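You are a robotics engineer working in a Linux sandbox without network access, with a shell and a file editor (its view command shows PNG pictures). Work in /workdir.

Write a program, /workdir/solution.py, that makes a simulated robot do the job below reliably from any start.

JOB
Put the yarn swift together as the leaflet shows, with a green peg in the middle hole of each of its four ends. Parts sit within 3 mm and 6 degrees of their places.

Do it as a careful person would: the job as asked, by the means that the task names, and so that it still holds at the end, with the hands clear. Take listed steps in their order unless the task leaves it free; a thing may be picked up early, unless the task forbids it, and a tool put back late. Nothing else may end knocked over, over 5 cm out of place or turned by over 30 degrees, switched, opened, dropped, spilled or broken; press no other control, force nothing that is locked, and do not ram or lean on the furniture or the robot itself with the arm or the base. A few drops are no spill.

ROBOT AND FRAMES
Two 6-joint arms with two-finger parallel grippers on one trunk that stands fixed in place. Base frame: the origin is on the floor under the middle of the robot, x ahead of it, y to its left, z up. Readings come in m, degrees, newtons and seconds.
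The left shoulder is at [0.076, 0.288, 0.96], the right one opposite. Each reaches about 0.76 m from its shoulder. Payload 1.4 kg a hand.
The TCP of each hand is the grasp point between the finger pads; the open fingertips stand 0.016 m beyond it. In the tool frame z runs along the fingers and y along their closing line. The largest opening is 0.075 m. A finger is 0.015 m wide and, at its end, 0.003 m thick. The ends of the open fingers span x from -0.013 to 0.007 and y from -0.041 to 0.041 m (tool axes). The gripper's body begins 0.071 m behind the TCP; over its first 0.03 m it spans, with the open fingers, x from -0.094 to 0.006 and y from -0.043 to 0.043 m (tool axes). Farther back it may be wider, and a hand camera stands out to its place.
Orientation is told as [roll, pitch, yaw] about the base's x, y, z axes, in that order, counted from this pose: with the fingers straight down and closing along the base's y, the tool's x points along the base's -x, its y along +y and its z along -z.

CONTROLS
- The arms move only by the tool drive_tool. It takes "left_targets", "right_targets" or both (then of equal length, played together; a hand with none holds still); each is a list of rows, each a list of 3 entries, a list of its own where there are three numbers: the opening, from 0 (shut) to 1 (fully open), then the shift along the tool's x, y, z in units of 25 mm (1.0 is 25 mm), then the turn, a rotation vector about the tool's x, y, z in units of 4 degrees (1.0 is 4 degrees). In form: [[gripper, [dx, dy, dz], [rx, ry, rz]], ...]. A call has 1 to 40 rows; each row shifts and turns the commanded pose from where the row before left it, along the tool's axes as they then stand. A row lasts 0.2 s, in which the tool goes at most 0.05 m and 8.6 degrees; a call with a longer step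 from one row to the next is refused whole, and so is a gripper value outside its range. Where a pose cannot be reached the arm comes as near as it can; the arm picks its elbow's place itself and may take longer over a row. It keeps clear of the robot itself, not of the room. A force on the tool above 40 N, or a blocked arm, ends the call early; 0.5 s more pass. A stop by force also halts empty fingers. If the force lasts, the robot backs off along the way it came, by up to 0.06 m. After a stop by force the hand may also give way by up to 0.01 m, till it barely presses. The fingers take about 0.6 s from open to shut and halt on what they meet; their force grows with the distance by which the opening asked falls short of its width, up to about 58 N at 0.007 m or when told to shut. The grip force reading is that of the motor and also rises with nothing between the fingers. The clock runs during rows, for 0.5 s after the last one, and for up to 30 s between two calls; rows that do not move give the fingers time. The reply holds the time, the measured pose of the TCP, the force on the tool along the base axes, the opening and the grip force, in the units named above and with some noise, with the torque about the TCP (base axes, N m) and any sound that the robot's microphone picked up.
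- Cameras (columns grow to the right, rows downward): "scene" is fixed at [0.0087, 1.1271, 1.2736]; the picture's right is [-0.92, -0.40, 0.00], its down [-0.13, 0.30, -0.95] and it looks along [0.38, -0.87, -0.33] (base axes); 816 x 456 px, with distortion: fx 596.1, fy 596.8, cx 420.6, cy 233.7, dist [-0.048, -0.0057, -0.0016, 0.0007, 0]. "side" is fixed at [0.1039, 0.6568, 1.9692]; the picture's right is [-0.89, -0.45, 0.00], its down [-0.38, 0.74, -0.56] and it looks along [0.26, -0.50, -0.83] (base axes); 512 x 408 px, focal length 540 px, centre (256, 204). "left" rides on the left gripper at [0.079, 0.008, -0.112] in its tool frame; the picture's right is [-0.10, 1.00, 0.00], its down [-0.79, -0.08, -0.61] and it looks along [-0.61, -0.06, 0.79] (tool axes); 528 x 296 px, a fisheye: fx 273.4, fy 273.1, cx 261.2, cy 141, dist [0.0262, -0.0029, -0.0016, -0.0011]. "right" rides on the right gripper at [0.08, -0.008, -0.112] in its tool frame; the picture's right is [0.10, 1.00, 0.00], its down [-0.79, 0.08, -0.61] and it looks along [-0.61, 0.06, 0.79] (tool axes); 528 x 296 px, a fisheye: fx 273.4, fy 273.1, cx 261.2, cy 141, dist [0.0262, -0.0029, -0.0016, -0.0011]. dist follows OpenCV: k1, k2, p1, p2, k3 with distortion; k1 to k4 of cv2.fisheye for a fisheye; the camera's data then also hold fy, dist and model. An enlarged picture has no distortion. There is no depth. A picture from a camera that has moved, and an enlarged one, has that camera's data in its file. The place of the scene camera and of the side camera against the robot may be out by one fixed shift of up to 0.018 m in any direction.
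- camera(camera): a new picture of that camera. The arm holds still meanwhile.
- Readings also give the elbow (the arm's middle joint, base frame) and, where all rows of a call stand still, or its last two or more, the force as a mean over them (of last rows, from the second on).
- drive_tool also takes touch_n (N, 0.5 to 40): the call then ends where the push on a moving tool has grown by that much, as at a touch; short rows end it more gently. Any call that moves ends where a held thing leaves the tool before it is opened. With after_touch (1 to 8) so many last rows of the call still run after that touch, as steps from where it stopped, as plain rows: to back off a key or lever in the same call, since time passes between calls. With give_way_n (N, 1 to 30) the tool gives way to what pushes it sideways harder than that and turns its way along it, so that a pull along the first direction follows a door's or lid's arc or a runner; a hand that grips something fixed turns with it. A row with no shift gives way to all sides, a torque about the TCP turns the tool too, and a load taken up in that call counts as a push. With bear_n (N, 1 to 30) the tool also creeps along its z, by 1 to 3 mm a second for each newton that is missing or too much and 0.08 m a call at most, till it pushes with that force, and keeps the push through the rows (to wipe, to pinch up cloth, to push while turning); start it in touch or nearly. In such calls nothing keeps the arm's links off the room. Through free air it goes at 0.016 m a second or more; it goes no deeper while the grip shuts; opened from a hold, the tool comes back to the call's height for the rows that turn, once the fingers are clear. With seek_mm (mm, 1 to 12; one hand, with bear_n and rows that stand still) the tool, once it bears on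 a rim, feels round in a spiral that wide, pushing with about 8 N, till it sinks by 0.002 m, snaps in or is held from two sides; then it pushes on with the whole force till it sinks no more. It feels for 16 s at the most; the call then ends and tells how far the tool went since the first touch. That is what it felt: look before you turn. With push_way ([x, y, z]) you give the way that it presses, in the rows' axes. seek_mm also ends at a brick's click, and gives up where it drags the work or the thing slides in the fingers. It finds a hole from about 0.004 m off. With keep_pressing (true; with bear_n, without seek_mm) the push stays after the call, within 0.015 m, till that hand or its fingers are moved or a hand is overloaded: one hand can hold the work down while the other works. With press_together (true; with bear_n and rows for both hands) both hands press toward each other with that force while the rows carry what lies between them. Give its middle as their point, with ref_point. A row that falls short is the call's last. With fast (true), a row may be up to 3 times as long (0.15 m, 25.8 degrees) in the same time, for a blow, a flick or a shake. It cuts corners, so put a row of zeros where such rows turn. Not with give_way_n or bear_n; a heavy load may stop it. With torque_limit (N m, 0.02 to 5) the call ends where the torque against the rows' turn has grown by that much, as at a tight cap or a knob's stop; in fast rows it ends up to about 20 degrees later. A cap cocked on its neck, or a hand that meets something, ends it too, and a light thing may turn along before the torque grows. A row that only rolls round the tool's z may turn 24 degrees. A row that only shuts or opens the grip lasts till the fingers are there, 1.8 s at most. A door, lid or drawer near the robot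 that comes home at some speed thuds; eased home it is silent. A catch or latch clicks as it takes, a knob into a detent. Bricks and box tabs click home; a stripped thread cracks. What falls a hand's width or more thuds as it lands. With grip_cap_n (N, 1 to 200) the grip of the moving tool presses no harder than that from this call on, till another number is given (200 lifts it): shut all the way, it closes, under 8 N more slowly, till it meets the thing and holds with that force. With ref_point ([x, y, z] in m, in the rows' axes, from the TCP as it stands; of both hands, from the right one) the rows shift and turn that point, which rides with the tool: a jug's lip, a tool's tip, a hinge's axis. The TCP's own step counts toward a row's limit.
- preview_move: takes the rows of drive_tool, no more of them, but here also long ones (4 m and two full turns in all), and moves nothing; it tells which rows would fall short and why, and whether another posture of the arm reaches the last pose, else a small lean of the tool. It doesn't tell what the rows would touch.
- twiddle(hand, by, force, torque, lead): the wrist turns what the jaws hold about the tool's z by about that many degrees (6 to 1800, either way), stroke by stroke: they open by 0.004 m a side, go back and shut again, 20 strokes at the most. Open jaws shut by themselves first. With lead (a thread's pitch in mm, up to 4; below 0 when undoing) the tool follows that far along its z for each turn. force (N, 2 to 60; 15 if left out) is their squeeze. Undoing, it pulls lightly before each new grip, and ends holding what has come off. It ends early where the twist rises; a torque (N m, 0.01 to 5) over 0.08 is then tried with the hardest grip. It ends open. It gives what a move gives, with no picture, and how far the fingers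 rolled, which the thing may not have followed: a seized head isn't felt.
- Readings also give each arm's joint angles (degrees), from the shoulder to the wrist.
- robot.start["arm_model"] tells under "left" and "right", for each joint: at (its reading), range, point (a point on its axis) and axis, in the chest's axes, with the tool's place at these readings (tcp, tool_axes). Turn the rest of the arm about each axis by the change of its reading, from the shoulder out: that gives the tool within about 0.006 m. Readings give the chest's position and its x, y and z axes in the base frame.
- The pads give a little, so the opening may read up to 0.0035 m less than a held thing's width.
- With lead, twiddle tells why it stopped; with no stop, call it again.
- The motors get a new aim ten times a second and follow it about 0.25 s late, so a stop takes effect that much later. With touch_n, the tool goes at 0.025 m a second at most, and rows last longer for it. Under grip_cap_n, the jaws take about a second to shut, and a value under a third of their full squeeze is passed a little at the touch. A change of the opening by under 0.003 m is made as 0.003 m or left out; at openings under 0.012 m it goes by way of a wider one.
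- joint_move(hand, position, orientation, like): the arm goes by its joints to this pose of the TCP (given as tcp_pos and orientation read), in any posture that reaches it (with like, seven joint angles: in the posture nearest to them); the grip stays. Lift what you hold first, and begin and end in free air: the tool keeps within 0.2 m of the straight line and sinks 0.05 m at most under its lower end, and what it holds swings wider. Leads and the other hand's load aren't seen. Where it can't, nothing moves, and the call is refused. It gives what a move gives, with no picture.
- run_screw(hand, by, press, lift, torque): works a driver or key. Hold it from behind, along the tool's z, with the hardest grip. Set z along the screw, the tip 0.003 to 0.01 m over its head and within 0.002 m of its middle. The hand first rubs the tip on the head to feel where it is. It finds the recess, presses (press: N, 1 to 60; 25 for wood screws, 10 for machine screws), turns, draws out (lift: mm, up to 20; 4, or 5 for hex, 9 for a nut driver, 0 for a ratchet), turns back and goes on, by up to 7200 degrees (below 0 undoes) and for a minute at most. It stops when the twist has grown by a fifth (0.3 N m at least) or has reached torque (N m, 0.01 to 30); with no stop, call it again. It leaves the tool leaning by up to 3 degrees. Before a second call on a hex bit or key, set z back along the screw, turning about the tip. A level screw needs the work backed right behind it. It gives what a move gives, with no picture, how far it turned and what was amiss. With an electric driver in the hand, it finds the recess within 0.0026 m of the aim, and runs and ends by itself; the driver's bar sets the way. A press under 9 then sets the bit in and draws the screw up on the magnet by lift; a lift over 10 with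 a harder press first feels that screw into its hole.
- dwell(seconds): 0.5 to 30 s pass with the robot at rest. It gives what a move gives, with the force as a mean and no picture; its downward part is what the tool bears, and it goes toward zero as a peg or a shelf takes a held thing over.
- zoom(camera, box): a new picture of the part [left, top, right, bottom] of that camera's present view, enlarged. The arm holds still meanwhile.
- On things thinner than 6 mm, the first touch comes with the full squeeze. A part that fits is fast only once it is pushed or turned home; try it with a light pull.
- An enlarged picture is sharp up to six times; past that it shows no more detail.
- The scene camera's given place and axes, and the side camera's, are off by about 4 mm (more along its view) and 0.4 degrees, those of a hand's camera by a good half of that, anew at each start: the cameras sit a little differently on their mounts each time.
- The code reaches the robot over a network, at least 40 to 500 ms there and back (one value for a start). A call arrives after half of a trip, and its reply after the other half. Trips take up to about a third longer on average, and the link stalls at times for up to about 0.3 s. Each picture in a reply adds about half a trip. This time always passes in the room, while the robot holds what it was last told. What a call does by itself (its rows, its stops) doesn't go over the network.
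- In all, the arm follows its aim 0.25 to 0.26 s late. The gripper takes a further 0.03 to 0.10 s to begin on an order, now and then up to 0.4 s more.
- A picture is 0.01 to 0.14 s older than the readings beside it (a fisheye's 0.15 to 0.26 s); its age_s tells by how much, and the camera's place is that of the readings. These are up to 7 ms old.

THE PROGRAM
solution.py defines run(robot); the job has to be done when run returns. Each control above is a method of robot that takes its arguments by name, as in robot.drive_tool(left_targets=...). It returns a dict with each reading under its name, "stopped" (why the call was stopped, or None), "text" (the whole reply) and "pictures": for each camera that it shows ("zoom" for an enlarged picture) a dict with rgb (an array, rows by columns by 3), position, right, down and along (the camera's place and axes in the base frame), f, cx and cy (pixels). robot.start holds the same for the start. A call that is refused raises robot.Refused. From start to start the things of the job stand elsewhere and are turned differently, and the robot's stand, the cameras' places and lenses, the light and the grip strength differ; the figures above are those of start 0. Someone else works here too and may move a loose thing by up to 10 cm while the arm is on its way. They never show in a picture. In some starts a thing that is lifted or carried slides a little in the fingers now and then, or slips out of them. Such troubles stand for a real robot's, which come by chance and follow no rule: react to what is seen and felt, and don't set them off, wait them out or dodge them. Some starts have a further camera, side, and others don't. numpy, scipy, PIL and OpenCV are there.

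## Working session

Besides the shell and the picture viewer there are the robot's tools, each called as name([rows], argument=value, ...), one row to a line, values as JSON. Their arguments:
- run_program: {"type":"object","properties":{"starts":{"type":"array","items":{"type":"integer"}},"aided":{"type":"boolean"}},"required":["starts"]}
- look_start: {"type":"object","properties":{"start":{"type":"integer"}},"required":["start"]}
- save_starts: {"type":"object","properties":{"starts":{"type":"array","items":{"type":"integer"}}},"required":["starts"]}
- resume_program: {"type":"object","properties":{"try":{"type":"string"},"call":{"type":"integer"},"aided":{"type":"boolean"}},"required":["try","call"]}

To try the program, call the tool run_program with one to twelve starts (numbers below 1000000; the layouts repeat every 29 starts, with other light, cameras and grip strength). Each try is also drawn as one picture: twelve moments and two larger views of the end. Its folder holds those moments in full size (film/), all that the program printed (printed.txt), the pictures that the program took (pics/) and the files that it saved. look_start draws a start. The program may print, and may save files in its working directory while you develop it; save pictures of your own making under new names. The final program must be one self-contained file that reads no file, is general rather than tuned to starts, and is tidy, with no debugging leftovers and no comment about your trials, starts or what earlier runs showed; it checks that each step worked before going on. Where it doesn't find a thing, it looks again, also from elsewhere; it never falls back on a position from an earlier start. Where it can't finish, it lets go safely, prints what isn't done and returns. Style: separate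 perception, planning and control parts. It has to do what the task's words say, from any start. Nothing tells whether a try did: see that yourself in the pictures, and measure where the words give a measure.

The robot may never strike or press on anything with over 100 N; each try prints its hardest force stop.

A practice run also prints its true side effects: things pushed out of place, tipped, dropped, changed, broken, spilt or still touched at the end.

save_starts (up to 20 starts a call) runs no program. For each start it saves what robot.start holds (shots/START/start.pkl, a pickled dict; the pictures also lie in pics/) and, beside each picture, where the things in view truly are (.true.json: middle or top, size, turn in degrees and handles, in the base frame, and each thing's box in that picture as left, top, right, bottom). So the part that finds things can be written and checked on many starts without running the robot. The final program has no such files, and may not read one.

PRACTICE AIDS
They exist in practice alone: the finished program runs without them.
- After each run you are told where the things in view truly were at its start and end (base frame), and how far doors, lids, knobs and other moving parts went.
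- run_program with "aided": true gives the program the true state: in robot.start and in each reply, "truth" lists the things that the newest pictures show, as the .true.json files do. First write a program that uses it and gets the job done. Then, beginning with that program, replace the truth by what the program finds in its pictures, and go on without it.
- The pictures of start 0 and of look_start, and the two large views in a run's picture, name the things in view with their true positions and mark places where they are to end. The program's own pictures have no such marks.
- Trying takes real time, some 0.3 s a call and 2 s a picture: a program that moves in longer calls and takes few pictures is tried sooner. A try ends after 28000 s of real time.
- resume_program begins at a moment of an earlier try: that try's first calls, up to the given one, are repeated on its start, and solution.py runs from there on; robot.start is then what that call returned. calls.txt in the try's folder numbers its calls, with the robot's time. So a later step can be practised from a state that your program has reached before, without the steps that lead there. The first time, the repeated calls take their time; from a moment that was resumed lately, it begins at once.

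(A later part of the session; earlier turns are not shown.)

```bash
cd /workdir && cat src/e_job.py
```

```text
SURVEY_POINTS = [(0.45, 0.3), (0.45, 0.03), (0.58, 0.32), (0.72, 0.4), (0.6, 0.05), (0.36, 0.28), (0.33, 0.03)]


class Unfinished(Exception):
    """The job cannot be taken any further."""


@dataclass
class Load:
    """What the working hand holds."""
    name: str
    plan: Transfer
    pose: np.ndarray    # in the tool frame
    origin: np.ndarray  # the tool's pose when it took the part


class Workplace:
    """The two hands, what they know of the table, and their ways of moving and looking about."""

    def __init__(self, robot):
        self.hands = {side: Hand(robot, side) for side in SIDES}
        self.arms = [hand.arm for hand in self.hands.values()]
        self.scene = Scene()
        self.reckoning = Reckoning(self.arms, self.scene)
        self.hand = None    # the hand at work; the other one waits aside
        self.helper = None  # or steadies the swift
        self.load = None

    def travel(self, goal):
        hand, load, points = self.hand, self.load, np.zeros((0, 3))
        if load:
            points = carry(load.pose, self.scene.things[load.name].shape.edges["point"][::3])
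        obstacles = self.scene.obstacles(load and load.name)
        return hand.move(*plan_route(hand.arm, hand.pose, goal, hand.opening, points, obstacles))

    def park(self):
        if self.hand:
            self.travel(rest_pose(self.hand.side))
        self.hand = None

    def dismiss_helper(self):
        helper, self.helper, self.scene.helper = self.helper, None, []
        if helper:
            helper.set_opening(0.04)
            helper.move(raised(helper.pose, 0.09), pace=0.012)
            helper.move(rest_pose(helper.side))

    def use(self, side):
        if self.hand is not self.hands[side]:
            self.park()
            self.hand = self.hands[side]
        return self.hand

    def look(self, view=WIDE_VIEW, unsure=(), missing=(), swift_lost=False, far=False):
        """Takes a picture, updates the scene and the arms' models; returns the names seen.

        Unless it looks far, it leaves out distant things that were once seen from nearer.
        """
        scene, hand, load = self.scene, self.hand, self.load
        picture = hand.picture(self.reckoning, view)
        if load:
            shape = scene.things[load.name].shape
            doubt = spread((0.4, 1), 0.5, (0.7, 1.5), 0.7 if shape.boxes else 0.01)
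            scene.things[load.name] = Item(shape, picture.tool @ load.pose, doubt, True, inverse(load.pose)[:3, 3])
        sighting = Sighting(picture, scene)
        if swift_lost:
            sighting.find_swift()
        new = [name for name in missing if sighting.discover(name)]
        scene.things.update(sighting.items)
        limit = FARTHEST_VIEW if far else NEAR_VIEW
        near = [name for name, item in scene.things.items() if name not in BOARDS and not item.held
                and picture.remoteness(item.place) < max(limit, 1.2 * item.remoteness)]
        guesses = {name: scene.expected(name) for name in scene.things if name in new + near or load and name == load.name}
        for name in unsure:
            guess = scene.expected(name)
            guesses[name] = replace(guess, spread=spread(3, 3, 3, 3 if guess.shape.boxes else 0.01))
        for name in [*new, *unsure]:
            if name not in scene.built:
                self.reckoning.forget(name)
        sighting.recognise(guesses, unsure)
        self.reckoning.learn(hand.arm, hand.read, sighting.picture.tool, sighting.items, guesses)
        motion = hand.pose @ inverse(sighting.picture.tool)
        scene.update({name: item.moved(motion) for name, item in sighting.items.items()}, unsure)
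        if load and load.name in sighting.items:
            load.pose = inverse(hand.pose) @ scene.things[load.name].pose
        return set(sighting.items)

    def missing(self):
        return [name for name in SHAPES if name not in self.scene.things]

    def survey(self, least=0):
        """Looks the table over with both hands until every thing is found."""
        views = itertools.product((0, 35, -35), SURVEY_POINTS, ("right", "left"))
        for count, (swing, (x, y), side) in enumerate(views):
            if count >= least and not self.missing():
                return
            hand = self.use(side)
            self.travel(overview(hand.arm, (x, y * SIDES[side]), swing))
            self.look(missing=self.missing(), far=True)
        raise Unfinished("could not find the " + ", ".join(self.missing()))

    def lose(self, name, place):
        self.scene.built.pop(name, None)
        self.scene.things.pop(name)
        self.scene.lost[name] = place

    def search(self, name):
        """Looks for a thing that is no longer where it was: nearby first, then all over."""
        place = self.scene.lost[name]
        hand = self.use(min(SIDES, key=lambda side: np.linalg.norm(place - ARM_ROOT[side])))
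        for swing in (0, 40, -40):
            self.travel(overview(hand.arm, place, swing))
            if name in self.look(missing=[name], far=True):
                return
        self.survey()

    def views_of_swift(self, unsure=()):
        """Looks at the swift from side after side, even if it was shifted or its arms have spun; yields the names seen."""
        scene = self.scene
        wanted = [name for name in (*FEET, *ARMS) if name in scene.built and name not in unsure]
        for swing in (0, 35, -35, 65, -65):
            self.travel(overview(self.hand.arm, scene.swift[:3, 3], swing))
            for swift_lost in (False, True):
                before = scene.swift, scene.spin
                seen = self.look(unsure=unsure, swift_lost=swift_lost, far=True)
                if wanted[-1] in seen and len(seen & set(wanted)) >= min(2, len(wanted)):
                    yield seen
                    break
                scene.swift, scene.spin = before
                scene.arrange(scene.built)

    def search_swift(self):
        if not any(self.views_of_swift()):
            raise Unfinished("could not find the swift")


# ======================================================================================
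# The job
# ======================================================================================

@dataclass(eq=False)
class Step:
    """A part and where it belongs."""
    name: str
    place: np.ndarray   # the part's final pose, in the frame of its host
    host: str           # the part that it goes into; None for the swift's axis or the table
    gate: float         # its height over that place where it meets the pin or the hole
    handles: tuple = ()     # the pegs by which the other hand can hold the arms; first that of the same arm


@dataclass
class Misfit:
    """How a part stands to its seat."""
    height: float
    miss: np.ndarray    # of its leading end from the seat's axis, along the room's x and y
    lean: float
    twist: float

    @classmethod
    def of(cls, item, seat):
        local = inverse(seat) @ item.pose
        end = carry(local, (0, 0, -TENON_LENGTH * (item.shape is PEG))) * (1, 1, 0)
        return cls(local[2, 3], (seat[:3, :3] @ end)[:2], lean_of(local),
                   abs(wrap(yaw_of(local), 180)) if item.shape.boxes else 0.0)


class Builder(Workplace):
    """Takes the parts one by one and fits them."""

    def seat(self, step):
        """The part's place on its host as that was last seen."""
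        return (self.scene.things[step.host].pose if step.host else self.scene.swift) @ step.place

    @staticmethod
    def hosts(step):
        """The parts that show where the seat is."""
        return {step.host} if step.host else set(FEET)

    def level_seat(self, step, turned=0.0):
        """The part's place with the swift at rest, and its arms turned on by this much."""
        swift = self.scene.swift
        rest = self.scene.place_of(step.host) if step.host else swift
        return swift @ turn("z", turned) @ inverse(swift) @ rest @ step.place

    def seats(self, step):
        """Where the hand has to bring the part: a peg also turns the arms back square."""
        return [self.level_seat(step, turned) for turned in (0.0, -self.scene.spin)[:1 + (step.name in PEGS)]]

    def steadied(self, step, takes):
        """How a peg can be fitted while the arms are held by another one: the transfer, that peg and its hold; or None."""
        scene = self.scene
        for handle in step.handles:
            plans = handle in scene.built and plan_steadied(self.arms, takes, self.level_seat(step), scene.things[handle],
                                                            scene.besides(step.name, handle))
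            if plans:
                return plans[0], handle, plans[1]
        return None

    def tool_at(self, seat, height):
        """The tool pose that holds the load this high over the seat."""
        return raised(seat, height) @ turn("z", self.load.plan.seat_spin) @ inverse(self.load.pose)

    # ---- taking and letting go

    def spot_again(self, name):
        """Makes sure that a thing is still where the hand is going."""
        if name not in self.look():
            self.hand.move(raised(self.hand.pose, 0.03))
            if name in self.scene.built:
                raise SwiftLost("the swift is not where it was")
            self.lose(name, self.scene.things[name].place)
            raise Mishap(f"the {name} is not where it was")

    def reach_for(self, name, plan):
        """Brings the open fingers round the part, looking before every step."""
        hand, grip, things = self.use(plan.arm.side), plan.grip, self.scene.things
        self.scene.reorient(name, plan.spin)
        clear, lined_up = grip.depth + 0.012, False
        hand.set_opening(grip.opening)
        self.travel(raised(things[name].pose @ grip.tool, clear + 0.04))
        for count in range(16):
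            if lined_up:
                self.look()     # from this low the part may be hard to make out
            else:
                self.spot_again(name)
            grasp = things[name].pose @ grip.tool
            off = (hand.pose - grasp)[:3, 3]
            aside, angle = np.hypot(*off[:2]), apart(hand.pose, grasp)[1]
            if np.linalg.norm(off) < 0.0018 + 0.0002 * count and angle < 2 + 0.1 * count:
                return
            if aside > 0.015 and off[2] < clear - 0.005:
                hand.nudge(raised(hand.pose, clear - off[2]))
            lined_up = off[2] < clear + 0.01 and aside < 0.0045 and angle < 4
            hand.nudge(raised(grasp, 0.0 if lined_up else clear))
        raise Mishap(f"the hand did not get to the {name}")

    def take(self, name, plan, lift=True):
        self.reach_for(name, plan)
        hand, scene = self.hand, self.scene
        item = scene.things[name]
        load = Load(name, plan, inverse(hand.pose) @ item.pose, hand.pose)
        hand.set_opening(0.0)
        if abs(hand.opening - plan.grip.width) > 0.005:
            hand.set_opening(plan.grip.opening)
            raise Mishap(f"the fingers did not close on the {name}")
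        self.load = load
        if item.shape is SEATED_PEG:
            scene.things[name] = replace(item, shape=PEG)
            if item.place[2] < TABLE + SOCKET_TOP + 0.005:
                scene.sockets.append(Item(SOCKET, item.pose))
        if lift:
            hand.move(raised(hand.pose, 0.04), pace=0.008)
        if name in self.watch_load():
            offset = carry(load.pose, plan.grip.tool[:3, 3])[1]
            hand.recentre(offset)
            load.pose = shift(y=-offset) @ load.pose

    def holds(self):
        return self.hand.opening > self.load.plan.grip.width - 0.008

    def watch_load(self, view=WIDE_VIEW):
        """Looks at the held part and what is around it; returns the names seen."""
        if not self.holds():
            raise Mishap(f"the {self.load.name} has slipped out")
        return self.look(view)

    def let_go(self):
        hand, name, grip, things = self.hand, self.load.name, self.load.plan.grip, self.scene.things
        shape, pose = things[name].shape, hand.pose @ self.load.pose
        things[name] = Item(SEATED_PEG if shape is PEG and lean_of(pose) < 45 else shape, pose)
        self.load = None
        hand.set_opening(grip.opening)
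        hand.move(raised(hand.pose, grip.depth + 0.04), pace=0.012)

    def set_down(self, place):
        """Sets the held part on the table, lets go of it and sees where it has come to rest."""
        name = self.load.name
        self.travel(self.tool_at(place, 0.03))
        for _ in range(6):
            self.watch_load()
            height = self.scene.things[name].place[2] - place[2, 3]
            if height < 0.0015:
                break
            self.hand.nudge(self.tool_at(place, 0.004 if height > 0.015 else -0.002))
        self.let_go()
        if name not in self.look(unsure=[name]):
            self.lose(name, place[:3, 3])

    def drag(self, name, plan):
        """Draws a flat part nearer with the shut fingertips."""
        hand, things = self.use(plan.arm.side), self.scene.things

        def touch(height):
            return shift(*things[name].place + height * UP) @ plan.tool

        hand.set_opening(0.0)
        self.travel(touch(0.06))
        for height in (0.02, 0.006, 0.005):
            self.look()
            hand.nudge(touch(height))
        hand.nudge(touch(-0.007))
        hand.nudge(shift(*plan.way) @ touch(-0.007), touching=True)
        hand.move(raised(hand.pose, 0.05), pace=0.012)
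        hand.set_opening(FULL_OPENING)
        self.lose(name, things[name].place + plan.way)

    def fetch(self, step):
        """Takes a part for fitting or, if it lies badly for that, brings it to lie better."""
        name, scene, seats, started = step.name, self.scene, self.seats(step), self.is_started(step)
        scene.settle(name)
        takes = ways_to_take(self.arms, scene.things[name], scene.besides(name), fitting=False)
        plans = not started and self.steadied(step, takes)
        plan = plans[0] if plans else plan_transfer(takes, seats, scene.besides(name))
        if not started and (not plan or plan.cost > CLASH):
            if scene.things[name].remoteness > NEAR_VIEW and name not in scene.lost:
                return self.lose(name, scene.things[name].place)    # so that it is looked at from nearer
            relay = plan_relay(self.arms, scene, name, takes, seats)
            if relay:
                self.take(name, relay[1])
                return self.set_down(relay[0])
        if plan:
            return self.take(name, plan, lift=not started)
        drag = plan_drag(self.arms, scene, name)
        if not drag:
            raise Unfinished(f"the {name} is out of reach")
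        self.drag(name, drag)

    # ---- fitting

    def measure(self, step, close=True):
        """The held part's misfit, from one picture that shows both the part and its seat."""
        view = WIDE_VIEW
        if close and step.name in PEGS:
            around = carry(self.seat(step), corners((-0.04, -0.04, 0), (0.04, 0.04, 0)))
< truncated 29 characters >view_of(np.r_[around, carry(self.hand.pose @ self.load.pose, [(0, 0, PEG_LENGTH + 0.005)])])
        for view in (view, WIDE_VIEW):
            seen = self.watch_load(view)
            if step.name in seen and seen & self.hosts(step):
                return Misfit.of(self.scene.things[step.name], self.seat(step))
        if step.name in seen:
            raise SwiftLost("the swift is not where it was")
        raise Mishap(f"the {step.name} cannot be made out between the fingers")

    def steady(self, name, plan):
        """Has the other hand hold a seated peg.

        An arm tips at a light touch, and as it springs back it shakes the loose pegs out.
        """
        worker, load = self.hand, self.load
        self.park()
        self.hand = self.helper = self.hands[plan.arm.side]
        self.load = None
        try:
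            self.reach_for(name, plan)
            self.helper.set_opening(0.0)
            self.scene.helper = [Item(HAND, self.helper.pose)]
        finally:
            self.hand, self.load = worker, load

    def prepare(self, step):
        """Plans anew for the held part, since the swift may have been moved; returns whether it is still held.

        It has the arm steadied where that can be done, and sets the part down if this grip will no longer do.
        """
        name, load, scene, seats = step.name, self.load, self.scene, self.seats(step)
        takes = [replace(load.plan, cost=0.0)]
        plans = self.steadied(step, takes)
        if plans:
            load.plan = plans[0]
            self.steady(*plans[1:])
            return True
        plan = plan_transfer(takes, seats, scene.besides(name))
        relay = (not plan or plan.cost > CLASH) and name not in PEGS and plan_relay(self.arms, scene, name, takes, seats)
        if relay:
            load.plan = relay[1]
            self.set_down(relay[0])
            return False
        if not plan:
            raise Unfinished(f"the {name}'s place is out of reach")
        load.plan = plan
        return True

    def approach(self, step):
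        """Brings the held part near its seat, to where the camera has a free view of the pin or hole."""
        load, scene = self.load, self.scene
        shape = scene.things[step.name].shape
        if step.name in PEGS:
            if not self.helper and set(PEGS) & set(scene.built):
                self.search_swift()
            if not self.travel(self.tool_at(self.level_seat(step), step.gate + PEG_LENGTH + 0.015)):
                raise Mishap(f"the hand did not get over the {step.name}'s place")
            self.hand.nudge(self.tool_at(self.level_seat(step), step.gate + 0.025), pace=0.02)
            return self.measure(step, close=False)
        poses = [self.tool_at(self.seat(step), step.gate + 0.025) @ shift(y=aside)
                 for aside in ((0.04, -0.04) if step.gate else (0.0,))]
        self.travel(max(poses, key=lambda pose: min(self.hand.arm.margin(pose), 1000 * nearest_gap(
            carry(pose @ load.pose, shape.edges["point"]), scene.besides(step.name, *BOARDS, *scene.built)))))
        return self.measure(step)

    def hover(self, step, aim, misfit):
        """Brings the held part to rest just over its gate, with its leading end at the aim."""
        for count in range(20):
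            height = misfit.height - step.gate
            off = np.linalg.norm(misfit.miss - aim)
            if 0.0015 < height < 0.007 and off < 0.0006 + 0.0001 * count and max(misfit.lean, misfit.twist) < 1.5:
                return
            goal = max(0.0045, 0.25 * height, min(0.012, 0.5 * off))
            self.hand.nudge(shift(*aim) @ self.tool_at(self.level_seat(step), step.gate + goal), pace=0.013)
            misfit = self.measure(step)
        raise Mishap(f"the hand did not come to rest over the {step.name}'s place")

    def dive(self, step, aim):
        """Lowers the hovering part and coaxes it down the bevel; returns how it stands then."""
        push, goal, touching, stalled, last = aim, -0.004, False, 0, np.inf
        for _ in range(8):
            self.hand.nudge(shift(*push) @ self.tool_at(self.seat(step), step.gate + goal), pace=0.015, touching=touching)
            if stalled:
                self.hand.stir(0.001 + 0.0015 * stalled)
            misfit = self.measure(step)
            height, off = misfit.height - step.gate, misfit.miss - aim
            touching, on_flat = height < 0.0012, height > -0.0005
            stalled, last = (stalled + 1) * (touching and height > last - 0.0003), height
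            if height < -0.0055 or on_flat and (stalled or np.linalg.norm(off) > 0.002) or stalled > 2:
                break
            push, goal = (push - off, height - 0.005) if touching else (aim, -0.004)
        return misfit

    def thread(self, step, misfit):
        """Gets the held part started on the pin."""
        aim = np.zeros(2)
        for _ in range(10):
            self.hover(step, aim, misfit)
            misfit = self.dive(step, aim)
            height, off = misfit.height - step.gate, np.linalg.norm(misfit.miss)
            if height < -0.0055:
                return
            if -0.0005 < height < 0.0012:   # on the flat, so it is farther off than the bevel is wide
                aim = 0.7 * aim - 0.6 * unit(misfit.miss) * max(0.0, PIN_BEVEL + 0.0005 - off)
            self.hand.nudge(raised(self.hand.pose, 0.009 - min(height, 0.0)), touching=height < 0.0012)
            misfit = self.measure(step)
        raise Unfinished(f"the {step.name} would not go in")

    def sink(self, step):
        """Lowers the held part the rest of the way and presses it home."""
        height = Misfit.of(self.scene.things[step.name], self.seat(step)).height
        for _ in range(8):
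            self.hand.nudge(self.tool_at(self.seat(step), max(height - 0.022, -0.003)), touching=True)
            if height < 0.019:
                self.hand.press(self.seat(step)[:3, 3], 3.5)
            height = self.measure(step).height
            if height < 0.002:
                return

    def plug_in(self, step):
        """Lowers a peg into its hole by small steps, and turns the arms square with it if they are free.

        A tenon that binds tips the arm instead of sliding in. It is wiggled, and pressed once it is well in;
        the arm has to be level again before the fingers open.
        """
        scene, stalls, presses = self.scene, 0, 0
        for count in range(80):
            misfit = self.measure(step)
            above = Misfit.of(scene.things[step.name], self.level_seat(step)).height
            gap, tipped, askew = misfit.height - step.gate, misfit.height - above, scene.spin * (not self.helper)
            inside, home = gap < -0.005, misfit.height < 0.0022 + 0.0002 * presses
            if home and tipped < 0.0007 and abs(askew) < 1.5:
                return
            stalls = (stalls + 1) * (tipped > 0.0009 and not home)
            if inside and stalls > 1:
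                self.hand.press(self.seat(step)[:3, 3], min(3.5 + 1.5 * presses, 8.0))
                stalls, presses = 0, presses + 1
                continue
            lined_up = np.linalg.norm(misfit.miss) < (0.0007 + 0.00002 * count if gap > 0.0005 else 0.0015)
            if gap > 0.0035 or gap > -0.0004 and not (lined_up and misfit.lean < 2):
                goal = step.gate + max(0.002, 0.25 * gap)
            elif stalls:
                goal = above if tipped < 0.002 else misfit.height - 0.0008
            elif gap > -0.002:
                goal = min(above, step.gate) - 0.0011
            elif home:
                goal = max(0.001, misfit.height - 0.0003)
            else:
                goal = max(0.001, above - 0.003)
            wiggle = (-1)**stalls * min(0.0005 * max(stalls - 1, 0), 0.002)
            seat = self.level_seat(step, -np.clip(askew, -5, 5) * inside) @ shift(wiggle)
            if inside:      # what is left of the miss is an error of sight
                seat = shift(*misfit.miss) @ seat
            self.hand.nudge(self.tool_at(seat, goal), pace=0.013 if gap > 0.0035 else 0.003)
        raise Mishap(f"the {step.name} would not go in")

    def deliver(self, step):
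        """Fits the held part, lets go of it and checks that it sits."""
        scene, name, started = self.scene, step.name, self.is_started(step)
        if not step.gate:
            return self.set_down(self.seat(step))
        if not started and not self.prepare(step):
            return
        misfit = None if started else self.approach(step)
        try:
            if name in PEGS:
                self.plug_in(step)
            else:
                if misfit:
                    self.thread(step, misfit)
                self.sink(step)
        except Mishap:
            if not self.is_started(step):   # once it is in, pulling it out again could upset the swift
                raise
        self.let_go()
        scene.built[name] = scene.built.get(step.host, np.eye(4)) @ step.place
        self.dismiss_helper()
        self.inspect([step], self.look(unsure=[name]))

    def is_started(self, step):
        """Whether the part is on the pin or in its hole."""
        misfit = Misfit.of(self.scene.things[step.name], self.seat(step))
        return misfit.height < step.gate - 0.004 and misfit.height > -0.004 and np.linalg.norm(misfit.miss) < 0.005

    def sits(self, step):
        item, seat = self.scene.things[step.name], self.seat(step)
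        misfit = Misfit.of(item, seat)
        if not step.gate:
            return abs(misfit.height) < 0.004 and np.linalg.norm(misfit.miss) < 0.01 and misfit.lean < 3
        off, sight = item.place - seat[:3, 3], unit(item.place - (self.hand.pose @ self.hand.mount)[:3, 3])
        return np.linalg.norm(off - 0.5 * (off @ sight) * sight) < 0.0027 and misfit.lean < 4.5

    def inspect(self, steps, seen=frozenset()):
        """Looks at parts that should be in place, unless they were just seen there; strikes off those that are not."""
        scene, astray = self.scene, {}

        def unproven(steps, seen):
            shown = [step for step in steps if step.name in seen and seen & self.hosts(step) - {step.name}]
            astray.update({step.name: scene.things[step.name] for step in shown})
            return [step for step in steps if step not in shown or not self.sits(step)]

        steps = unproven(steps, seen)
        if steps:
            self.hand.wait(3.0)
            for seen in itertools.islice(self.views_of_swift(unsure=[step.name for step in steps]), 3):
                steps = unproven(steps, seen)
                if not steps:
                    break
        for step in steps:
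            self.lose(step.name, scene.things[step.name].place)
            if step.name in astray:
                scene.things[step.name] = astray[step.name]

    def recover(self):
        """After a mishap: notes a part that has left the fingers, and gets the hand clear."""
        hand, load = self.hand, self.load
        if load and not self.holds():
            self.load = None
            self.lose(load.name, (hand.pose @ load.pose)[:3, 3])
            hand.set_opening(load.plan.grip.opening)
        hand.move(raised(hand.pose, max(0.0, TABLE + 0.16 - hand.pose[2, 3])), pace=0.012)
        self.dismiss_helper()

    def perform(self, step):
        """Goes on with a part from however things stand, until it is in its place."""
        name, scene, swift_lost = step.name, self.scene, False
        for attempt in range(12):
            if attempt == 4:
                step = replace(step, handles=())    # steadying the arm may be what fails
            try:
                if swift_lost:
                    self.search_swift()
                    swift_lost = False
                if not self.load:
                    if name in self.missing():
                        self.search(name)
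                    if name in scene.built or not step.gate and self.sits(step):
                        return
                    self.fetch(step)
                if self.load:
                    self.deliver(step)
            except Mishap as mishap:
                print(f"Trying again: {mishap}.")
                swift_lost |= isinstance(mishap, SwiftLost)
                self.recover()
        raise Unfinished(f"the {name} does not sit in its place")

    # ---- the leaflet's steps

    def peg_steps(self):
        """The pegs, nearest first, each with its hole."""
        scene = self.scene
        holes = [(shift(way * PEG_HOLE, 0, BAR_HEIGHT / 2), arm) for arm in ARMS for way in (-1, 1)]
        pegs = sorted(PEGS, key=lambda name: np.linalg.norm(scene.things[name].place - scene.swift[:3, 3]))
        order = plan_pegs(self.arms, scene, pegs, [scene.place_of(arm) @ place for place, arm in holes])
        return [Step(name, *holes[k], TENON_LENGTH, tuple(pegs[order.index(k ^ other)] for other in (1, 2, 3)))
                for name, k in zip(pegs, order)]

    def set_base(self):
        scene = self.scene
        scene.swift = plan_site(self.arms, scene)
        self.perform(Step("base", np.eye(4), None, 0.0))
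        base = scene.things["base"]
        scene.swift = level(*base.place[:2], TABLE + BAR_HEIGHT / 2, yaw_of(base.pose))
        scene.built["base"] = np.eye(4)

    def build(self):
        scene = self.scene
        if not scene.built:
            for side in SIDES:
                self.use(side)
            self.survey(least=4)
            self.set_base()
        self.perform(Step("cross foot", turn("z", 90), None, PIN_TOP))
        self.perform(Step("disc", shift(z=DISC_SEAT), None, PIN_TOP - BAR_HEIGHT / 2))
        self.perform(Step("lower arm", shift(z=ARM_SEAT), None, PIN_TOP - ARM_SEAT + BAR_HEIGHT / 2))
        self.perform(Step("upper arm", turn("z", 90), "lower arm", PIN_TOP - ARM_SEAT))
        steps = self.steps = getattr(self, "steps", None) or self.peg_steps()
        for _ in range(6):
            for step in steps:
                self.perform(step)
            self.inspect([step for step in steps if step.name in scene.built])
            if abs(scene.spin) > 3:
                scene.built.pop(steps[-1].name, None)
            if all(name in scene.built for name in PEGS):
                return
        raise Unfinished("the pegs do not stay in their places")

    def withdraw(self):
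        """Puts back whatever the hand still holds, and parks it."""
        if self.load:
            self.travel(raised(self.load.origin, 0.03))
            self.hand.nudge(self.load.origin)
            self.let_go()
        self.dismiss_helper()
        self.park()


def run(robot):
    builder = Builder(robot)
    try:
        builder.build()
        print("The yarn swift is together.")
    except (Unfinished, Mishap, robot.Refused) as reason:
        print(f"Not finished: {reason}.")
    try:
        builder.withdraw()
    except (Mishap, robot.Refused) as reason:
        print(f"The hands are not parked: {reason}.")
```

```bash
cd /workdir && cat src/d_control.py && cat src/c_planning.py
```

```text
# ======================================================================================
# Control
# ======================================================================================

ROW_SHIFT, ROW_TURN, ROWS_PER_CALL = 0.025, 4.0, 40
LARGEST_LAG = spread(20, 25, 4, 4)
WIDE_VIEW = np.radians([-41, -31, 41, 31])


class Mishap(Exception):
    """A step went wrong in a way that calls for a fresh look and another go."""


class SwiftLost(Mishap):
    """The swift is not where it was last seen."""


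class Hand:
    """One arm with its gripper and camera; all poses are true ones, as far as they are known."""

    def __init__(self, robot, side):
        self.robot, self.side, self.arm = robot, side, ArmModel(side)
        self._note(robot.start)
        shot = robot.start["pictures"][side]
        self.focal, self.centre, self.size = shot["f"], (shot["cx"], shot["cy"]), shot["rgb"].shape[1::-1]
        self.mount = self.told_mount = inverse(self.read) @ camera_pose(shot)
        self.aim, self.order = self.read, min(1.0, self.opening / FULL_OPENING)
        self.lag, self.trail, self.gains = np.zeros(6), np.zeros(6), None

    def _note(self, reply):
        angles = reply[f"{self.side}_orientation"]
        self.read = rigid(Rotation.from_euler("xyz", angles, degrees=True).as_matrix() @ FINGERS_DOWN,
                          reply[f"{self.side}_tcp_pos"])
        self.opening = reply[f"{self.side}_gripper_width"]

    @property
    def pose(self):
        return self.arm.true_pose(self.read)

    def _drive(self, aims):
        """Sends the commanded pose through the aims; returns whether the arm could reach them all."""
        aims = [self.aim, *aims, aims[-1]]
        steps = [untwist(inverse(first) @ second) for first, second in zip(aims, aims[1:])]
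        rows = [[self.order, (step[:3] / ROW_SHIFT).tolist(), (np.degrees(step[3:]) / ROW_TURN).tolist()]
                for step in steps]
        for step in np.diff(joints_of(self.side, np.array(aims))[0], axis=0):
            self.trail = np.clip(self.trail + step, -JOINT_PLAY, JOINT_PLAY)
        reached = True
        for first in range(0, len(rows), ROWS_PER_CALL):
            reply = self.robot.drive_tool(**{f"{self.side}_targets": rows[first:first + ROWS_PER_CALL]})
            self._note(reply)
            if reply["stopped"]:
                self.aim = self.read
                raise Mishap(f"the {self.side} hand was stopped ({reply['stopped']})")
            reached &= "out of reach" not in reply["text"]
        reached &= np.all(abs(sway_between(self.read, aims[-1])) < LARGEST_LAG)
        self.aim = aims[-1] if reached else self.read
        return reached

    def _glide(self, waypoints, pace):
        """Rows' aims through the waypoints, easing in and out of each leg.

        The arm strays from its readings where the joints' errors change quickly, so it goes slowly there.
        """
        aims, start, shares = [], self.aim, np.linspace(0, 1, 9)
        for end in waypoints:
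            poses = blend(self.side, start, end, shares)
            joints, errors = joints_of(self.side, np.array(poses))[0], [self.arm.joint_errors(pose) for pose in poses]
            steps = np.c_[np.array([apart(*pair) for pair in zip(poses, poses[1:])]) / (pace, 4),
                          np.diff(joints, axis=0) / 4.5, np.diff(errors, axis=0) / 0.6]
            rows = np.r_[0, np.cumsum(abs(steps).max(axis=1))]
            count = int(np.ceil(rows[-1] - 0.01))
            eased = rows[-1] * (1 - np.cos(np.pi * np.arange(1, count) / max(count, 1))) / 2
            aims += blend(self.side, start, end, np.interp(eased, rows, shares)) + [end] * (count > 0)
            start = end
        return aims or [start]

    def move(self, *waypoints, pace=0.025):
        """Goes through free air; returns whether it has come near the last waypoint."""
        for path in (waypoints, waypoints[-1:]):
            if self._drive(self._glide([self.arm.read_pose(pose) for pose in path], pace)):
                break
        return apart(self.pose, waypoints[-1])[0] < 0.03

    def nudge(self, goal, pace=0.008, touching=False):
        """Goes to a pose nearby, making up for the arm's sag and for the play of joints that turn back."""
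        start = joints_of(self.side, self.aim)[0] - self.trail
        if not touching:
            self.lag = sway_between(self.read, forward(self.side, start))
        goal = self.arm.read_pose(goal)
        end = joints_of(self.side, swayed(goal[:3, 3], self.lag) @ goal)[0]
        trail = np.where(abs(end - start) > JOINT_PLAY / 4, np.sign(end - start) * JOINT_PLAY, self.trail)
        self._drive(self._glide([forward(self.side, joints + trail) for joints in (start, end)], pace))

    def give(self, point):
        """The motion by which the soft arm yields to one newton that pushes up at the point."""
        joints, tip = joints_of(self.side, self.read)[0], self.pose[:3, 3]
        slopes = np.array([sway_between(self.read, forward(self.side, joints + 0.01 * step)) for step in np.eye(6)])
        slopes /= np.radians(0.01)
        return slopes.T @ (slopes @ np.r_[UP, np.cross(point - tip, UP)] / JOINT_STIFFNESS)

    def press(self, point, force):
        """Pushes straight down at the point with about this force, and lets up again."""
        low = swayed(self.aim[:3, 3], -force * self.give(point)) @ self.aim
        self._drive(blend(self.side, self.aim, low, [0.2, 0.4, 0.6, 0.8, 1, 1, 1, 0.6, 0.3, 0]))

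    def stir(self, radius):
        """Circles sideways about the present aim, to free a part that rests on a rim."""
        angles = np.radians(np.arange(0, 481, 40))
        self._drive([shift(radius * np.cos(angle), radius * np.sin(angle)) @ self.aim for angle in angles] + [self.aim])

    def set_opening(self, opening):
        self.order = opening / FULL_OPENING
        self._drive([self.aim] * 3)

    def wait(self, seconds):
        self._note(self.robot.dwell(seconds=seconds))

    def view_of(self, points):
        """The angles, left, top, right and bottom, within which the camera sees the points."""
        local = carry(inverse(self.pose @ self.mount), points)
        angles = unit(local[:, :2]) * np.arctan2(np.hypot(local[:, 0], local[:, 1]), local[:, 2])[:, None]
        return np.r_[angles.min(axis=0) - 0.05, angles.max(axis=0) + 0.05]

    def picture(self, reckoning, view):
        box = np.clip(view * self.focal + np.tile(self.centre, 2), 0, np.tile(self.size, 2))
        shot = self.robot.zoom(camera=self.side, box=[int(edge) for edge in box])["pictures"]["zoom"]
        self.read = camera_pose(shot) @ inverse(self.told_mount)
        picture = Picture(shot, self.mount, *reckoning.expect(self.arm, self.read), self.opening, self.gains)
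        self.gains = picture.gains
        return picture

    def recentre(self, offset):
        """Takes in that the camera shows the middle of the jaws this far along the tool's y."""
        self.mount = shift(y=-offset) @ self.mount
        self.arm.errors[self.arm.TOOL] += (0, 1000 * offset, 0)




# ======================================================================================
# Planning
# ======================================================================================

SIDES = {"left": 1, "right": -1}
PEG_HOLE = HOLE_OFFSETS[1]
DISC_SEAT = (BAR_HEIGHT + DISC_HEIGHT) / 2
ARM_SEAT = BAR_HEIGHT + DISC_HEIGHT
CLASH = 100.0           # the cost from which on a plan may touch something on its way
FITTING_ROOM = 10.0     # the margin that an arm needs to move finely
SHIFTING_COST = 15.0    # what it takes to be worth moving the base before building on it


@dataclass
class Grip:
    """A way to hold a part."""
    tool: np.ndarray    # the tool's pose in the part's frame
    width: float
    opening: float      # of the fingers on the way to the part and away from it
    depth: float        # how far the fingertips reach down past the part's top
    spins: tuple        # the turns about its axis that leave the part the same
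    cost: float
    fine: bool = True   # whether the part can be fitted in this grip, and not only be shifted


@dataclass
class Transfer:
    """How one hand takes a part, turned by spin about its axis, and sets it down again."""
    arm: ArmModel
    grip: Grip
    spin: float
    seat_spin: float
    cost: float


@dataclass
class Drag:
    """How one hand draws a part over the table with its shut fingertips."""
    arm: ArmModel
    tool: np.ndarray    # the tool's pose, from the part's place along the room's axes
    way: np.ndarray


def on_fingertips(tool):
    """The tool's pose, shifted so that the lowest corner of the fingertips is at the origin."""
    z, rear, front, _ = FINGER_SECTIONS[0]
    return shift(*-min(carry(tool, [(rear, 0, z), (front, 0, z)]), key=lambda corner: corner[2])) @ tool


def grip_at(x, tip_height, tilt):
    """The tool pose whose lowest fingertip corner is at this height."""
    return shift(x, 0, tip_height + on_fingertips(pointing(tilt))[2, 3]) @ pointing(tilt)


def grips_for(shape):
    """The grips that suit a part."""
    around = tuple(range(0, 360, 15))
    if shape is DISC:
        return [Grip(grip_at(-0.012 * np.sin(np.radians(tilt)) - 0.002, -0.0035, tilt), 2 * DISC_RADIUS, 0.066,
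                     0.01, around, (tilt / 12)**2, fine=tilt < 30) for tilt in (5, 15, 22, 28, 35, 42, 47)]
    if shape is SEATED_PEG:
        return [Grip(grip_at(0.0, PEG_LENGTH - depth, tilt), 2 * PEG_RADIUS, 0.04, depth, around,
                     ((tilt - 15) / 10)**2 + 100 * (0.05 - depth))
                for tilt in (10, 20, 28, 35, 42) for depth in (0.05, 0.03)]
    if shape is PEG:    # lying; fingers that lean toward the tenon can stand it up
        return [Grip(inverse(LYING) @ grip_at(0.065, -0.0055, tilt), 2 * PEG_RADIUS, 0.036, 0.014,
                     tuple(range(0, 360, 10)), abs(tilt + 32) / 10, fine=tilt < -20)
                for tilt in (-32, -25, -10, 5, 20, 35)]
    return [Grip(grip_at(-offset, -0.0045, tilt), BAR_WIDTH, 0.052, 0.014, (0, 180),
                 ((tilt - 15) / 9)**2 + 700 * (offset - 0.048))
            for tilt in (5, 15, 25, 35) for offset in (0.048, 0.065)]


def reach_cost(margin, room=0.0):
    return np.where(margin > 2, np.maximum(38 - margin, 0)**2 / 30 + CLASH * (margin < room), np.inf)


def crowding_cost(tool, opening, things):
    """The cost of having the hand close to things; beyond CLASH if it would touch them."""
    fingers, body = (carry(tool, points) for points in gripper_points(opening))
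    boards, others = ([item for item in things if (item.shape is BOARD) == flat] for flat in (True, False))
    floor = min(fingers[:, 2].min() - TABLE, nearest_gap(fingers, boards), body[:, 2].min() - TABLE, nearest_gap(body, boards))
    gap = min(nearest_gap(fingers, others), nearest_gap(body, others) - 0.005, 10 * floor)
    return 2000 * max(0.0, 0.012 - gap) if gap > 0 else CLASH - 5000 * gap


def crossing_cost(side, tool):
    """The cost of reaching over toward the other arm where that one rests; beyond CLASH if they would meet."""
    other = next(other for other in SIDES if other != side)
    across = SIDES[other] * tool[1, 3]
    if across < 0.1:
        return 0.0
    gap = balls_gap(arm_balls(side, np.array([tool, raised(tool, 0.1)])), arm_balls(other, rest_pose(other)[None]))
    return 100 * (across - 0.1) + CLASH * (gap < 0.02)


def spin_costs(arm, poses, grip, room):
    """For each spin, what it costs the arm to have the tool at a part in all these poses; and the first tool pose."""
    tools = np.array([[pose @ turn("z", spin) @ grip.tool for spin in grip.spins] for pose in poses])
    costs = reach_cost(np.minimum(arm.margin(tools), arm.margin(raised(tools, 0.05))).min(axis=0), room)
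    costs = costs + 0.02 * abs(arm.read_joints(tools[0])[0][:, 5])
    costs[tools[0, :, 2, 3] - abs(tools[0, :, 2, 1]) * grip.opening < TABLE] = np.inf
    return costs, tools[0]


def best_spin(arm, poses, grip, things, room=0.0):
    """The cheapest way to have the tool at a part in the first pose, and go on to the others: cost and spin."""
    costs, tools = spin_costs(arm, poses, grip, room)
    best = (np.inf, 0.0)
    for k in np.argsort(costs):
        if costs[k] < best[0]:
            cost = costs[k] + crowding_cost(tools[k], grip.opening, things) + crossing_cost(arm.side, tools[k])
            best = min(best, (cost, grip.spins[k]))
    return best


def ways_to_take(arms, item, things, fitting=True):
    """The beginnings of transfers: for each hand and grip, the easiest way to take the item."""
    takes = []
    for arm, grip in itertools.product(arms, [grip for grip in grips_for(item.shape) if grip.fine or not fitting]):
        cost, spin = best_spin(arm, [item.pose], grip, things)
        takes.append(Transfer(arm, grip, spin, spin, cost + grip.cost))
    return takes


def plan_transfer(takes, seats, things, fitting=True):
    """The easiest way to end one of these transfers at the first seat and go on to the others, or None."""
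    best, limit = None, 2 * CLASH
    for take in takes:
        if take.cost < limit and (take.grip.fine or not fitting):
            cost, spin = best_spin(take.arm, seats, take.grip, things, FITTING_ROOM * fitting)
            if take.cost + cost < limit:
                best = replace(take, seat_spin=spin, cost=take.cost + cost)
                limit = best.cost
    return best


def stances(arm, seat, grip, things, heights):
    """The easy ways to have the tool at a seated peg: cost, spin, and the room the arm takes at these heights over it."""
    return [(cost + crowding_cost(tool, grip.opening, things), spin,
             arm_balls(arm.side, np.array([raised(tool, height) for height in heights])))
            for spin, cost, tool in zip(grip.spins, *spin_costs(arm, [seat], grip, FITTING_ROOM)) if cost < CLASH]


def plan_steadied(arms, takes, seat, handle, things):
    """The easiest way to end one of these transfers at a seat while the other hand holds the handle, a seated peg.

    Returns the transfer, whose cost includes that of the hold, and the hold; or None.
    """
    best, limit = None, CLASH
    for worker, helper in itertools.permutations(arms):
        puts = [(replace(take, seat_spin=spin, cost=take.cost + cost), balls)
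                for take in takes if take.arm is worker and take.grip.fine and take.cost < CLASH
                for cost, spin, balls in stances(worker, seat, take.grip, things, (0.0, 0.06, 0.12))]
        holds = [(Transfer(helper, grip, spin, spin, 0.5 * (cost + grip.cost)), balls)
                 for grip in grips_for(SEATED_PEG) if puts
                 for cost, spin, balls in stances(helper, handle.pose, grip, things, (0.0, 0.09))]
        for (put, its_balls), (hold, other_balls) in itertools.product(puts, holds):
            if put.cost + hold.cost < limit:
                gap = balls_gap(its_balls, other_balls)
                cost = put.cost + hold.cost + 1000 * max(0.0, 0.04 - gap)
                if gap > 0.012 and cost < limit:
                    best, limit = (replace(put, cost=cost), hold), cost
    return best


def plan_pegs(arms, scene, pegs, seats):
    """The order in which these pegs best go to the seats, of which the first and the last two share an arm.

    The first two pegs go into different arms, so that each can be held while its arm gets the other one;
    the first is also held while the second goes in.
    """
    @functools.cache
    def cost(seat, filled):
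        peg, seated = scene.things[pegs[len(filled)]], {k: Item(SEATED_PEG, seats[k]) for k in filled}
        handle = seated.pop(seat ^ 1 if seat ^ 1 in filled else min(filled, default=None), None)
        things = scene.besides(*pegs[:len(filled) + 1]) + list(seated.values())
        takes = ways_to_take(arms, peg, things)
        if handle:
            plans = plan_steadied(arms, takes, seats[seat], handle, things)
            return plans[0].cost if plans else 3 * CLASH
        transfer = plan_transfer(takes, [seats[seat]], things)
        return transfer.cost if transfer else 3 * CLASH

    return min((order for order in itertools.permutations(range(4)) if order[0] ^ 1 != order[1]),
               key=lambda order: sum(cost(seat, frozenset(order[:k])) for k, seat in enumerate(order)))


def table_points(scene, inset, step):
    """Points that are surely well on the table: those within the span of the two boards."""
    rim = np.concatenate([carry(board.pose, board.shape.edges["point"]) for board in scene.boards()])
    span = cv2.convexHull(rim[:, :2].astype(np.float32))
    return [(x, y) for x in np.arange(0.3, 0.66, step) for y in np.arange(-0.27, 0.28, step)
            if cv2.pointPolygonTest(span, (x, y), True) > inset]


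def plan_relay(arms, scene, name, takes, seats):
    """A place from which the part can be taken for fitting, and the one of the transfers that gets it there; or None."""
    item, things = scene.things[name], scene.besides(name)
    points = item.shape.edges["point"][::3]
    middle = shift(*np.mean(item.shape.bounds(), axis=0))
    attitude = (LYING if item.shape.colour == GREEN else np.eye(4)) @ inverse(middle)
    yaws, rest = range(0, 360, 360 if item.shape is DISC else 45), TABLE - carry(attitude, points)[:, 2].min()
    places = [level(x, y, rest, yaw) @ attitude for x, y in table_points(scene, 0.05, 0.04) for yaw in yaws]
    places = [place for place in places if nearest_gap(carry(place, points) * (1, 1, 0) + (TABLE + 0.003) * UP, things) > 0.02]
    if item.shape is PEG and lean_of(item.pose) > 86:
        places += [swayed((item.pose @ middle)[:3, 3], np.radians([0, 0, 0, 0, 0, yaw])) @ item.pose for yaw in yaws[1:]]
    onward = [plan_transfer(ways_to_take(arms, replace(item, pose=place), things), seats, things) for place in places]
    best = (2 * CLASH, None)
    for cost, k in sorted((plan.cost, k) for k, plan in enumerate(onward) if plan and plan.cost < CLASH):
        transfer = cost < best[0] and plan_transfer(takes, [places[k]], things, fitting=False)
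        if transfer and cost + transfer.cost < best[0]:
            best = cost + transfer.cost, (places[k], transfer)
    return best[1]


def plan_drag(arms, scene, name):
    """How to draw a flat part that is too far off for a grip nearer to an arm, or None."""
    item, things = scene.things[name], scene.besides(name)
    arm = min(arms, key=lambda arm: np.linalg.norm(item.place - ARM_ROOT[arm.side]))
    away = (item.place - ARM_ROOT[arm.side]) * (1, 1, 0)
    bearing = np.degrees(np.arctan2(away[1], away[0]))
    rim = carry(raised(item.pose, 0.002), item.shape.edges["point"][::3])
    ways = [np.zeros(3)]
    for aside in (0, 20, -20, 40, -40, 60, -60):
        steps = -np.arange(0.005, 0.13, 0.005)[:, None] * turn("z", bearing + aside)[:3, 0]
        ways += itertools.takewhile(lambda way: nearest_gap(rim + way, things) > 0.002, steps)
    way = min(ways, key=lambda way: np.linalg.norm(away + way) + 0.1 * np.linalg.norm(way))
    touch = shift(*0.012 * unit(way)) @ level(0, 0, rim[:, 2].max() - 0.002 - item.place[2], bearing)

    def cost(tool):
        tools = [shift(*item.place + share * way) @ tool for share in (0, 1)]
        return sum(reach_cost(arm.margin(raised(pose, 0.02))) + crowding_cost(pose, 0.0, things) for pose in tools)

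    tool = min((touch @ on_fingertips(pointing(tilt) @ turn("z", spin))
                for tilt in range(40, 70, 4) for spin in (-90, -75, -60, 60, 75, 90)), key=cost)
    return Drag(arm, tool, way) if np.linalg.norm(way) > 0.01 and cost(tool) < CLASH else None


def footprint(half_length, step=0.02):
    """Points around a bar that lies along x."""
    xs = np.linspace(-half_length, half_length, round(2 * half_length / step) + 1)
    return np.array([(x, y, 0) for x in xs for y in (-BAR_WIDTH / 2, BAR_WIDTH / 2)])


def site_costs(sites, bar_arm, peg_arm, boards, loose):
    """What it would cost to build the swift with its base at each of these poses."""
    def cheapest(arm, seats, shape, spins):
        costs = [reach_cost(arm.margin(raised(seats @ turn("z", spin) @ grip.tool, 0.04))) + grip.cost
                 for grip in grips_for(shape) for spin in spins]
        return np.min(costs, axis=0)

    costs = sum(2 * cheapest(bar_arm, sites @ level(0, 0, ARM_SEAT, yaw), FOOT, (0, 180)) for yaw in (0, 90))
    for yaw in range(0, 360, 90):
        holes = (sites @ turn("z", yaw) @ shift(PEG_HOLE, 0, ARM_SEAT + BAR_HEIGHT / 2))[:, :3, 3]
        away = holes - ARM_ROOT[peg_arm.side]
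        seats = np.tile(np.eye(4), (len(sites), 1, 1))
        seats[:, :3, 3] = holes
        seats[:, :3, :3] = Rotation.from_rotvec(np.outer(np.arctan2(away[:, 1], away[:, 0]), UP)).as_matrix()
        costs = costs + cheapest(peg_arm, seats, SEATED_PEG, (0,))
    bar = footprint(FOOT_LENGTH / 2)
    cross = np.r_[bar, carry(turn("z", 90), bar)]
    feet = (cross @ sites[:, :3, :3].transpose(0, 2, 1) + sites[:, None, :3, 3]).reshape(-1, 3)
    gaps = [np.ones(len(feet))]
    for item in boards + loose:
        feet[:, 2] = item.place[2] - 0.002 * (item.shape is BOARD)
        gaps.append(item.shape.distance(carry(inverse(item.pose), feet)) - 0.02 * (item.shape is DISC))
    gap = np.min(gaps, axis=0).reshape(len(sites), -1).min(axis=1)
    return costs + np.where(gap > 0.012, 1000 * np.maximum(0.03 - gap, 0), np.inf)


def plan_site(arms, scene):
    """Where to build: the base's own pose, or a pose between the boards that suits both arms."""
    base, boards = scene.things["base"], scene.boards()
    loose = scene.besides("base", *BOARDS)
    bar_arm, peg_arm = sorted(arms, key=lambda arm: -SIDES[arm.side] * scene.things["cross foot"].place[1])
    sites = np.array([level(x, y, TABLE + BAR_HEIGHT / 2, yaw)
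                      for x, y in table_points(scene, 0.115, 0.015) for yaw in range(0, 180, 15)])
    costs = site_costs(np.r_[base.pose[None], sites], bar_arm, peg_arm, boards, loose)
    outside = np.linalg.norm(sites[:, :3, 3] - base.place, axis=1).min() > 0.02
    best, takes = (costs[0] + CLASH * outside, None), ways_to_take(arms, base, scene.besides("base"))
    for k in np.argsort(costs[1:])[:40]:
        if costs[k + 1] + SHIFTING_COST < best[0]:
            transfer = plan_transfer(takes, [sites[k]], scene.besides("base"))
            if transfer:
                best = min(best, (costs[k + 1] + SHIFTING_COST + 0.2 * transfer.cost, k), key=lambda pair: pair[0])
    return base.pose if best[1] is None else sites[best[1]]


def rest_pose(side):
    return level(0.24, 0.34 * SIDES[side], TABLE + 0.28) @ pointing(10)


def overview(arm, point, swing=0.0):
    """A tool pose from which the hand's camera has the surroundings of the point in clear view."""
    away = np.subtract(point[:2], ARM_ROOT[arm.side][:2])
    target = level(*point[:2], TABLE + 0.04, np.degrees(np.arctan2(away[1], away[0])) + swing)
    poses = np.array([target @ pointing(tilt) @ turn("y", -sight) @ shift(z=-distance) @ turn("y", sight)
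                      @ shift(*-CAMERA_PLACE) for distance in (0.45, 0.4, 0.35) for sight in (17, 11)
                      for tilt in (25, 20, 30, 15, 10, 38)])
    poses = poses[poses[:, 2, 3] > TABLE + 0.19]
    return poses[np.argmax(np.minimum(arm.margin(poses), 11))]


def blend(side, start, end, shares):
    """Poses on the straight line between two, turning as the joints would."""
    first, last = joints_of(side, np.array([start, end]))[0]
    poses = [forward(side, first + share * (last - first)) for share in shares]
    return [rigid(pose[:3, :3], start[:3, 3] + share * (end - start)[:3, 3]) for pose, share in zip(poses, shares)]


def plan_route(arm, start, goal, opening, load, things):
    """Waypoints to the goal: straight if the way is free, else as little higher as needed."""
    points = np.concatenate([*gripper_points(opening), load])

    def gap(poses):
        return nearest_gap(np.concatenate([carry(pose, points) for pose in poses]), things)

    needed = min(0.018, 0.9 * gap([start]), 0.9 * gap([goal]))
    for lift in np.arange(0.0, 0.2, 0.02):
        height = min(start[2, 3], goal[2, 3]) + lift
        first, last = (raised(pose, max(0.0, height - pose[2, 3])) for pose in (start, goal))
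        if gap(blend(arm.side, first, last, np.linspace(0, 1, 25))) >= needed:
            break
    return [first, last, goal]
```

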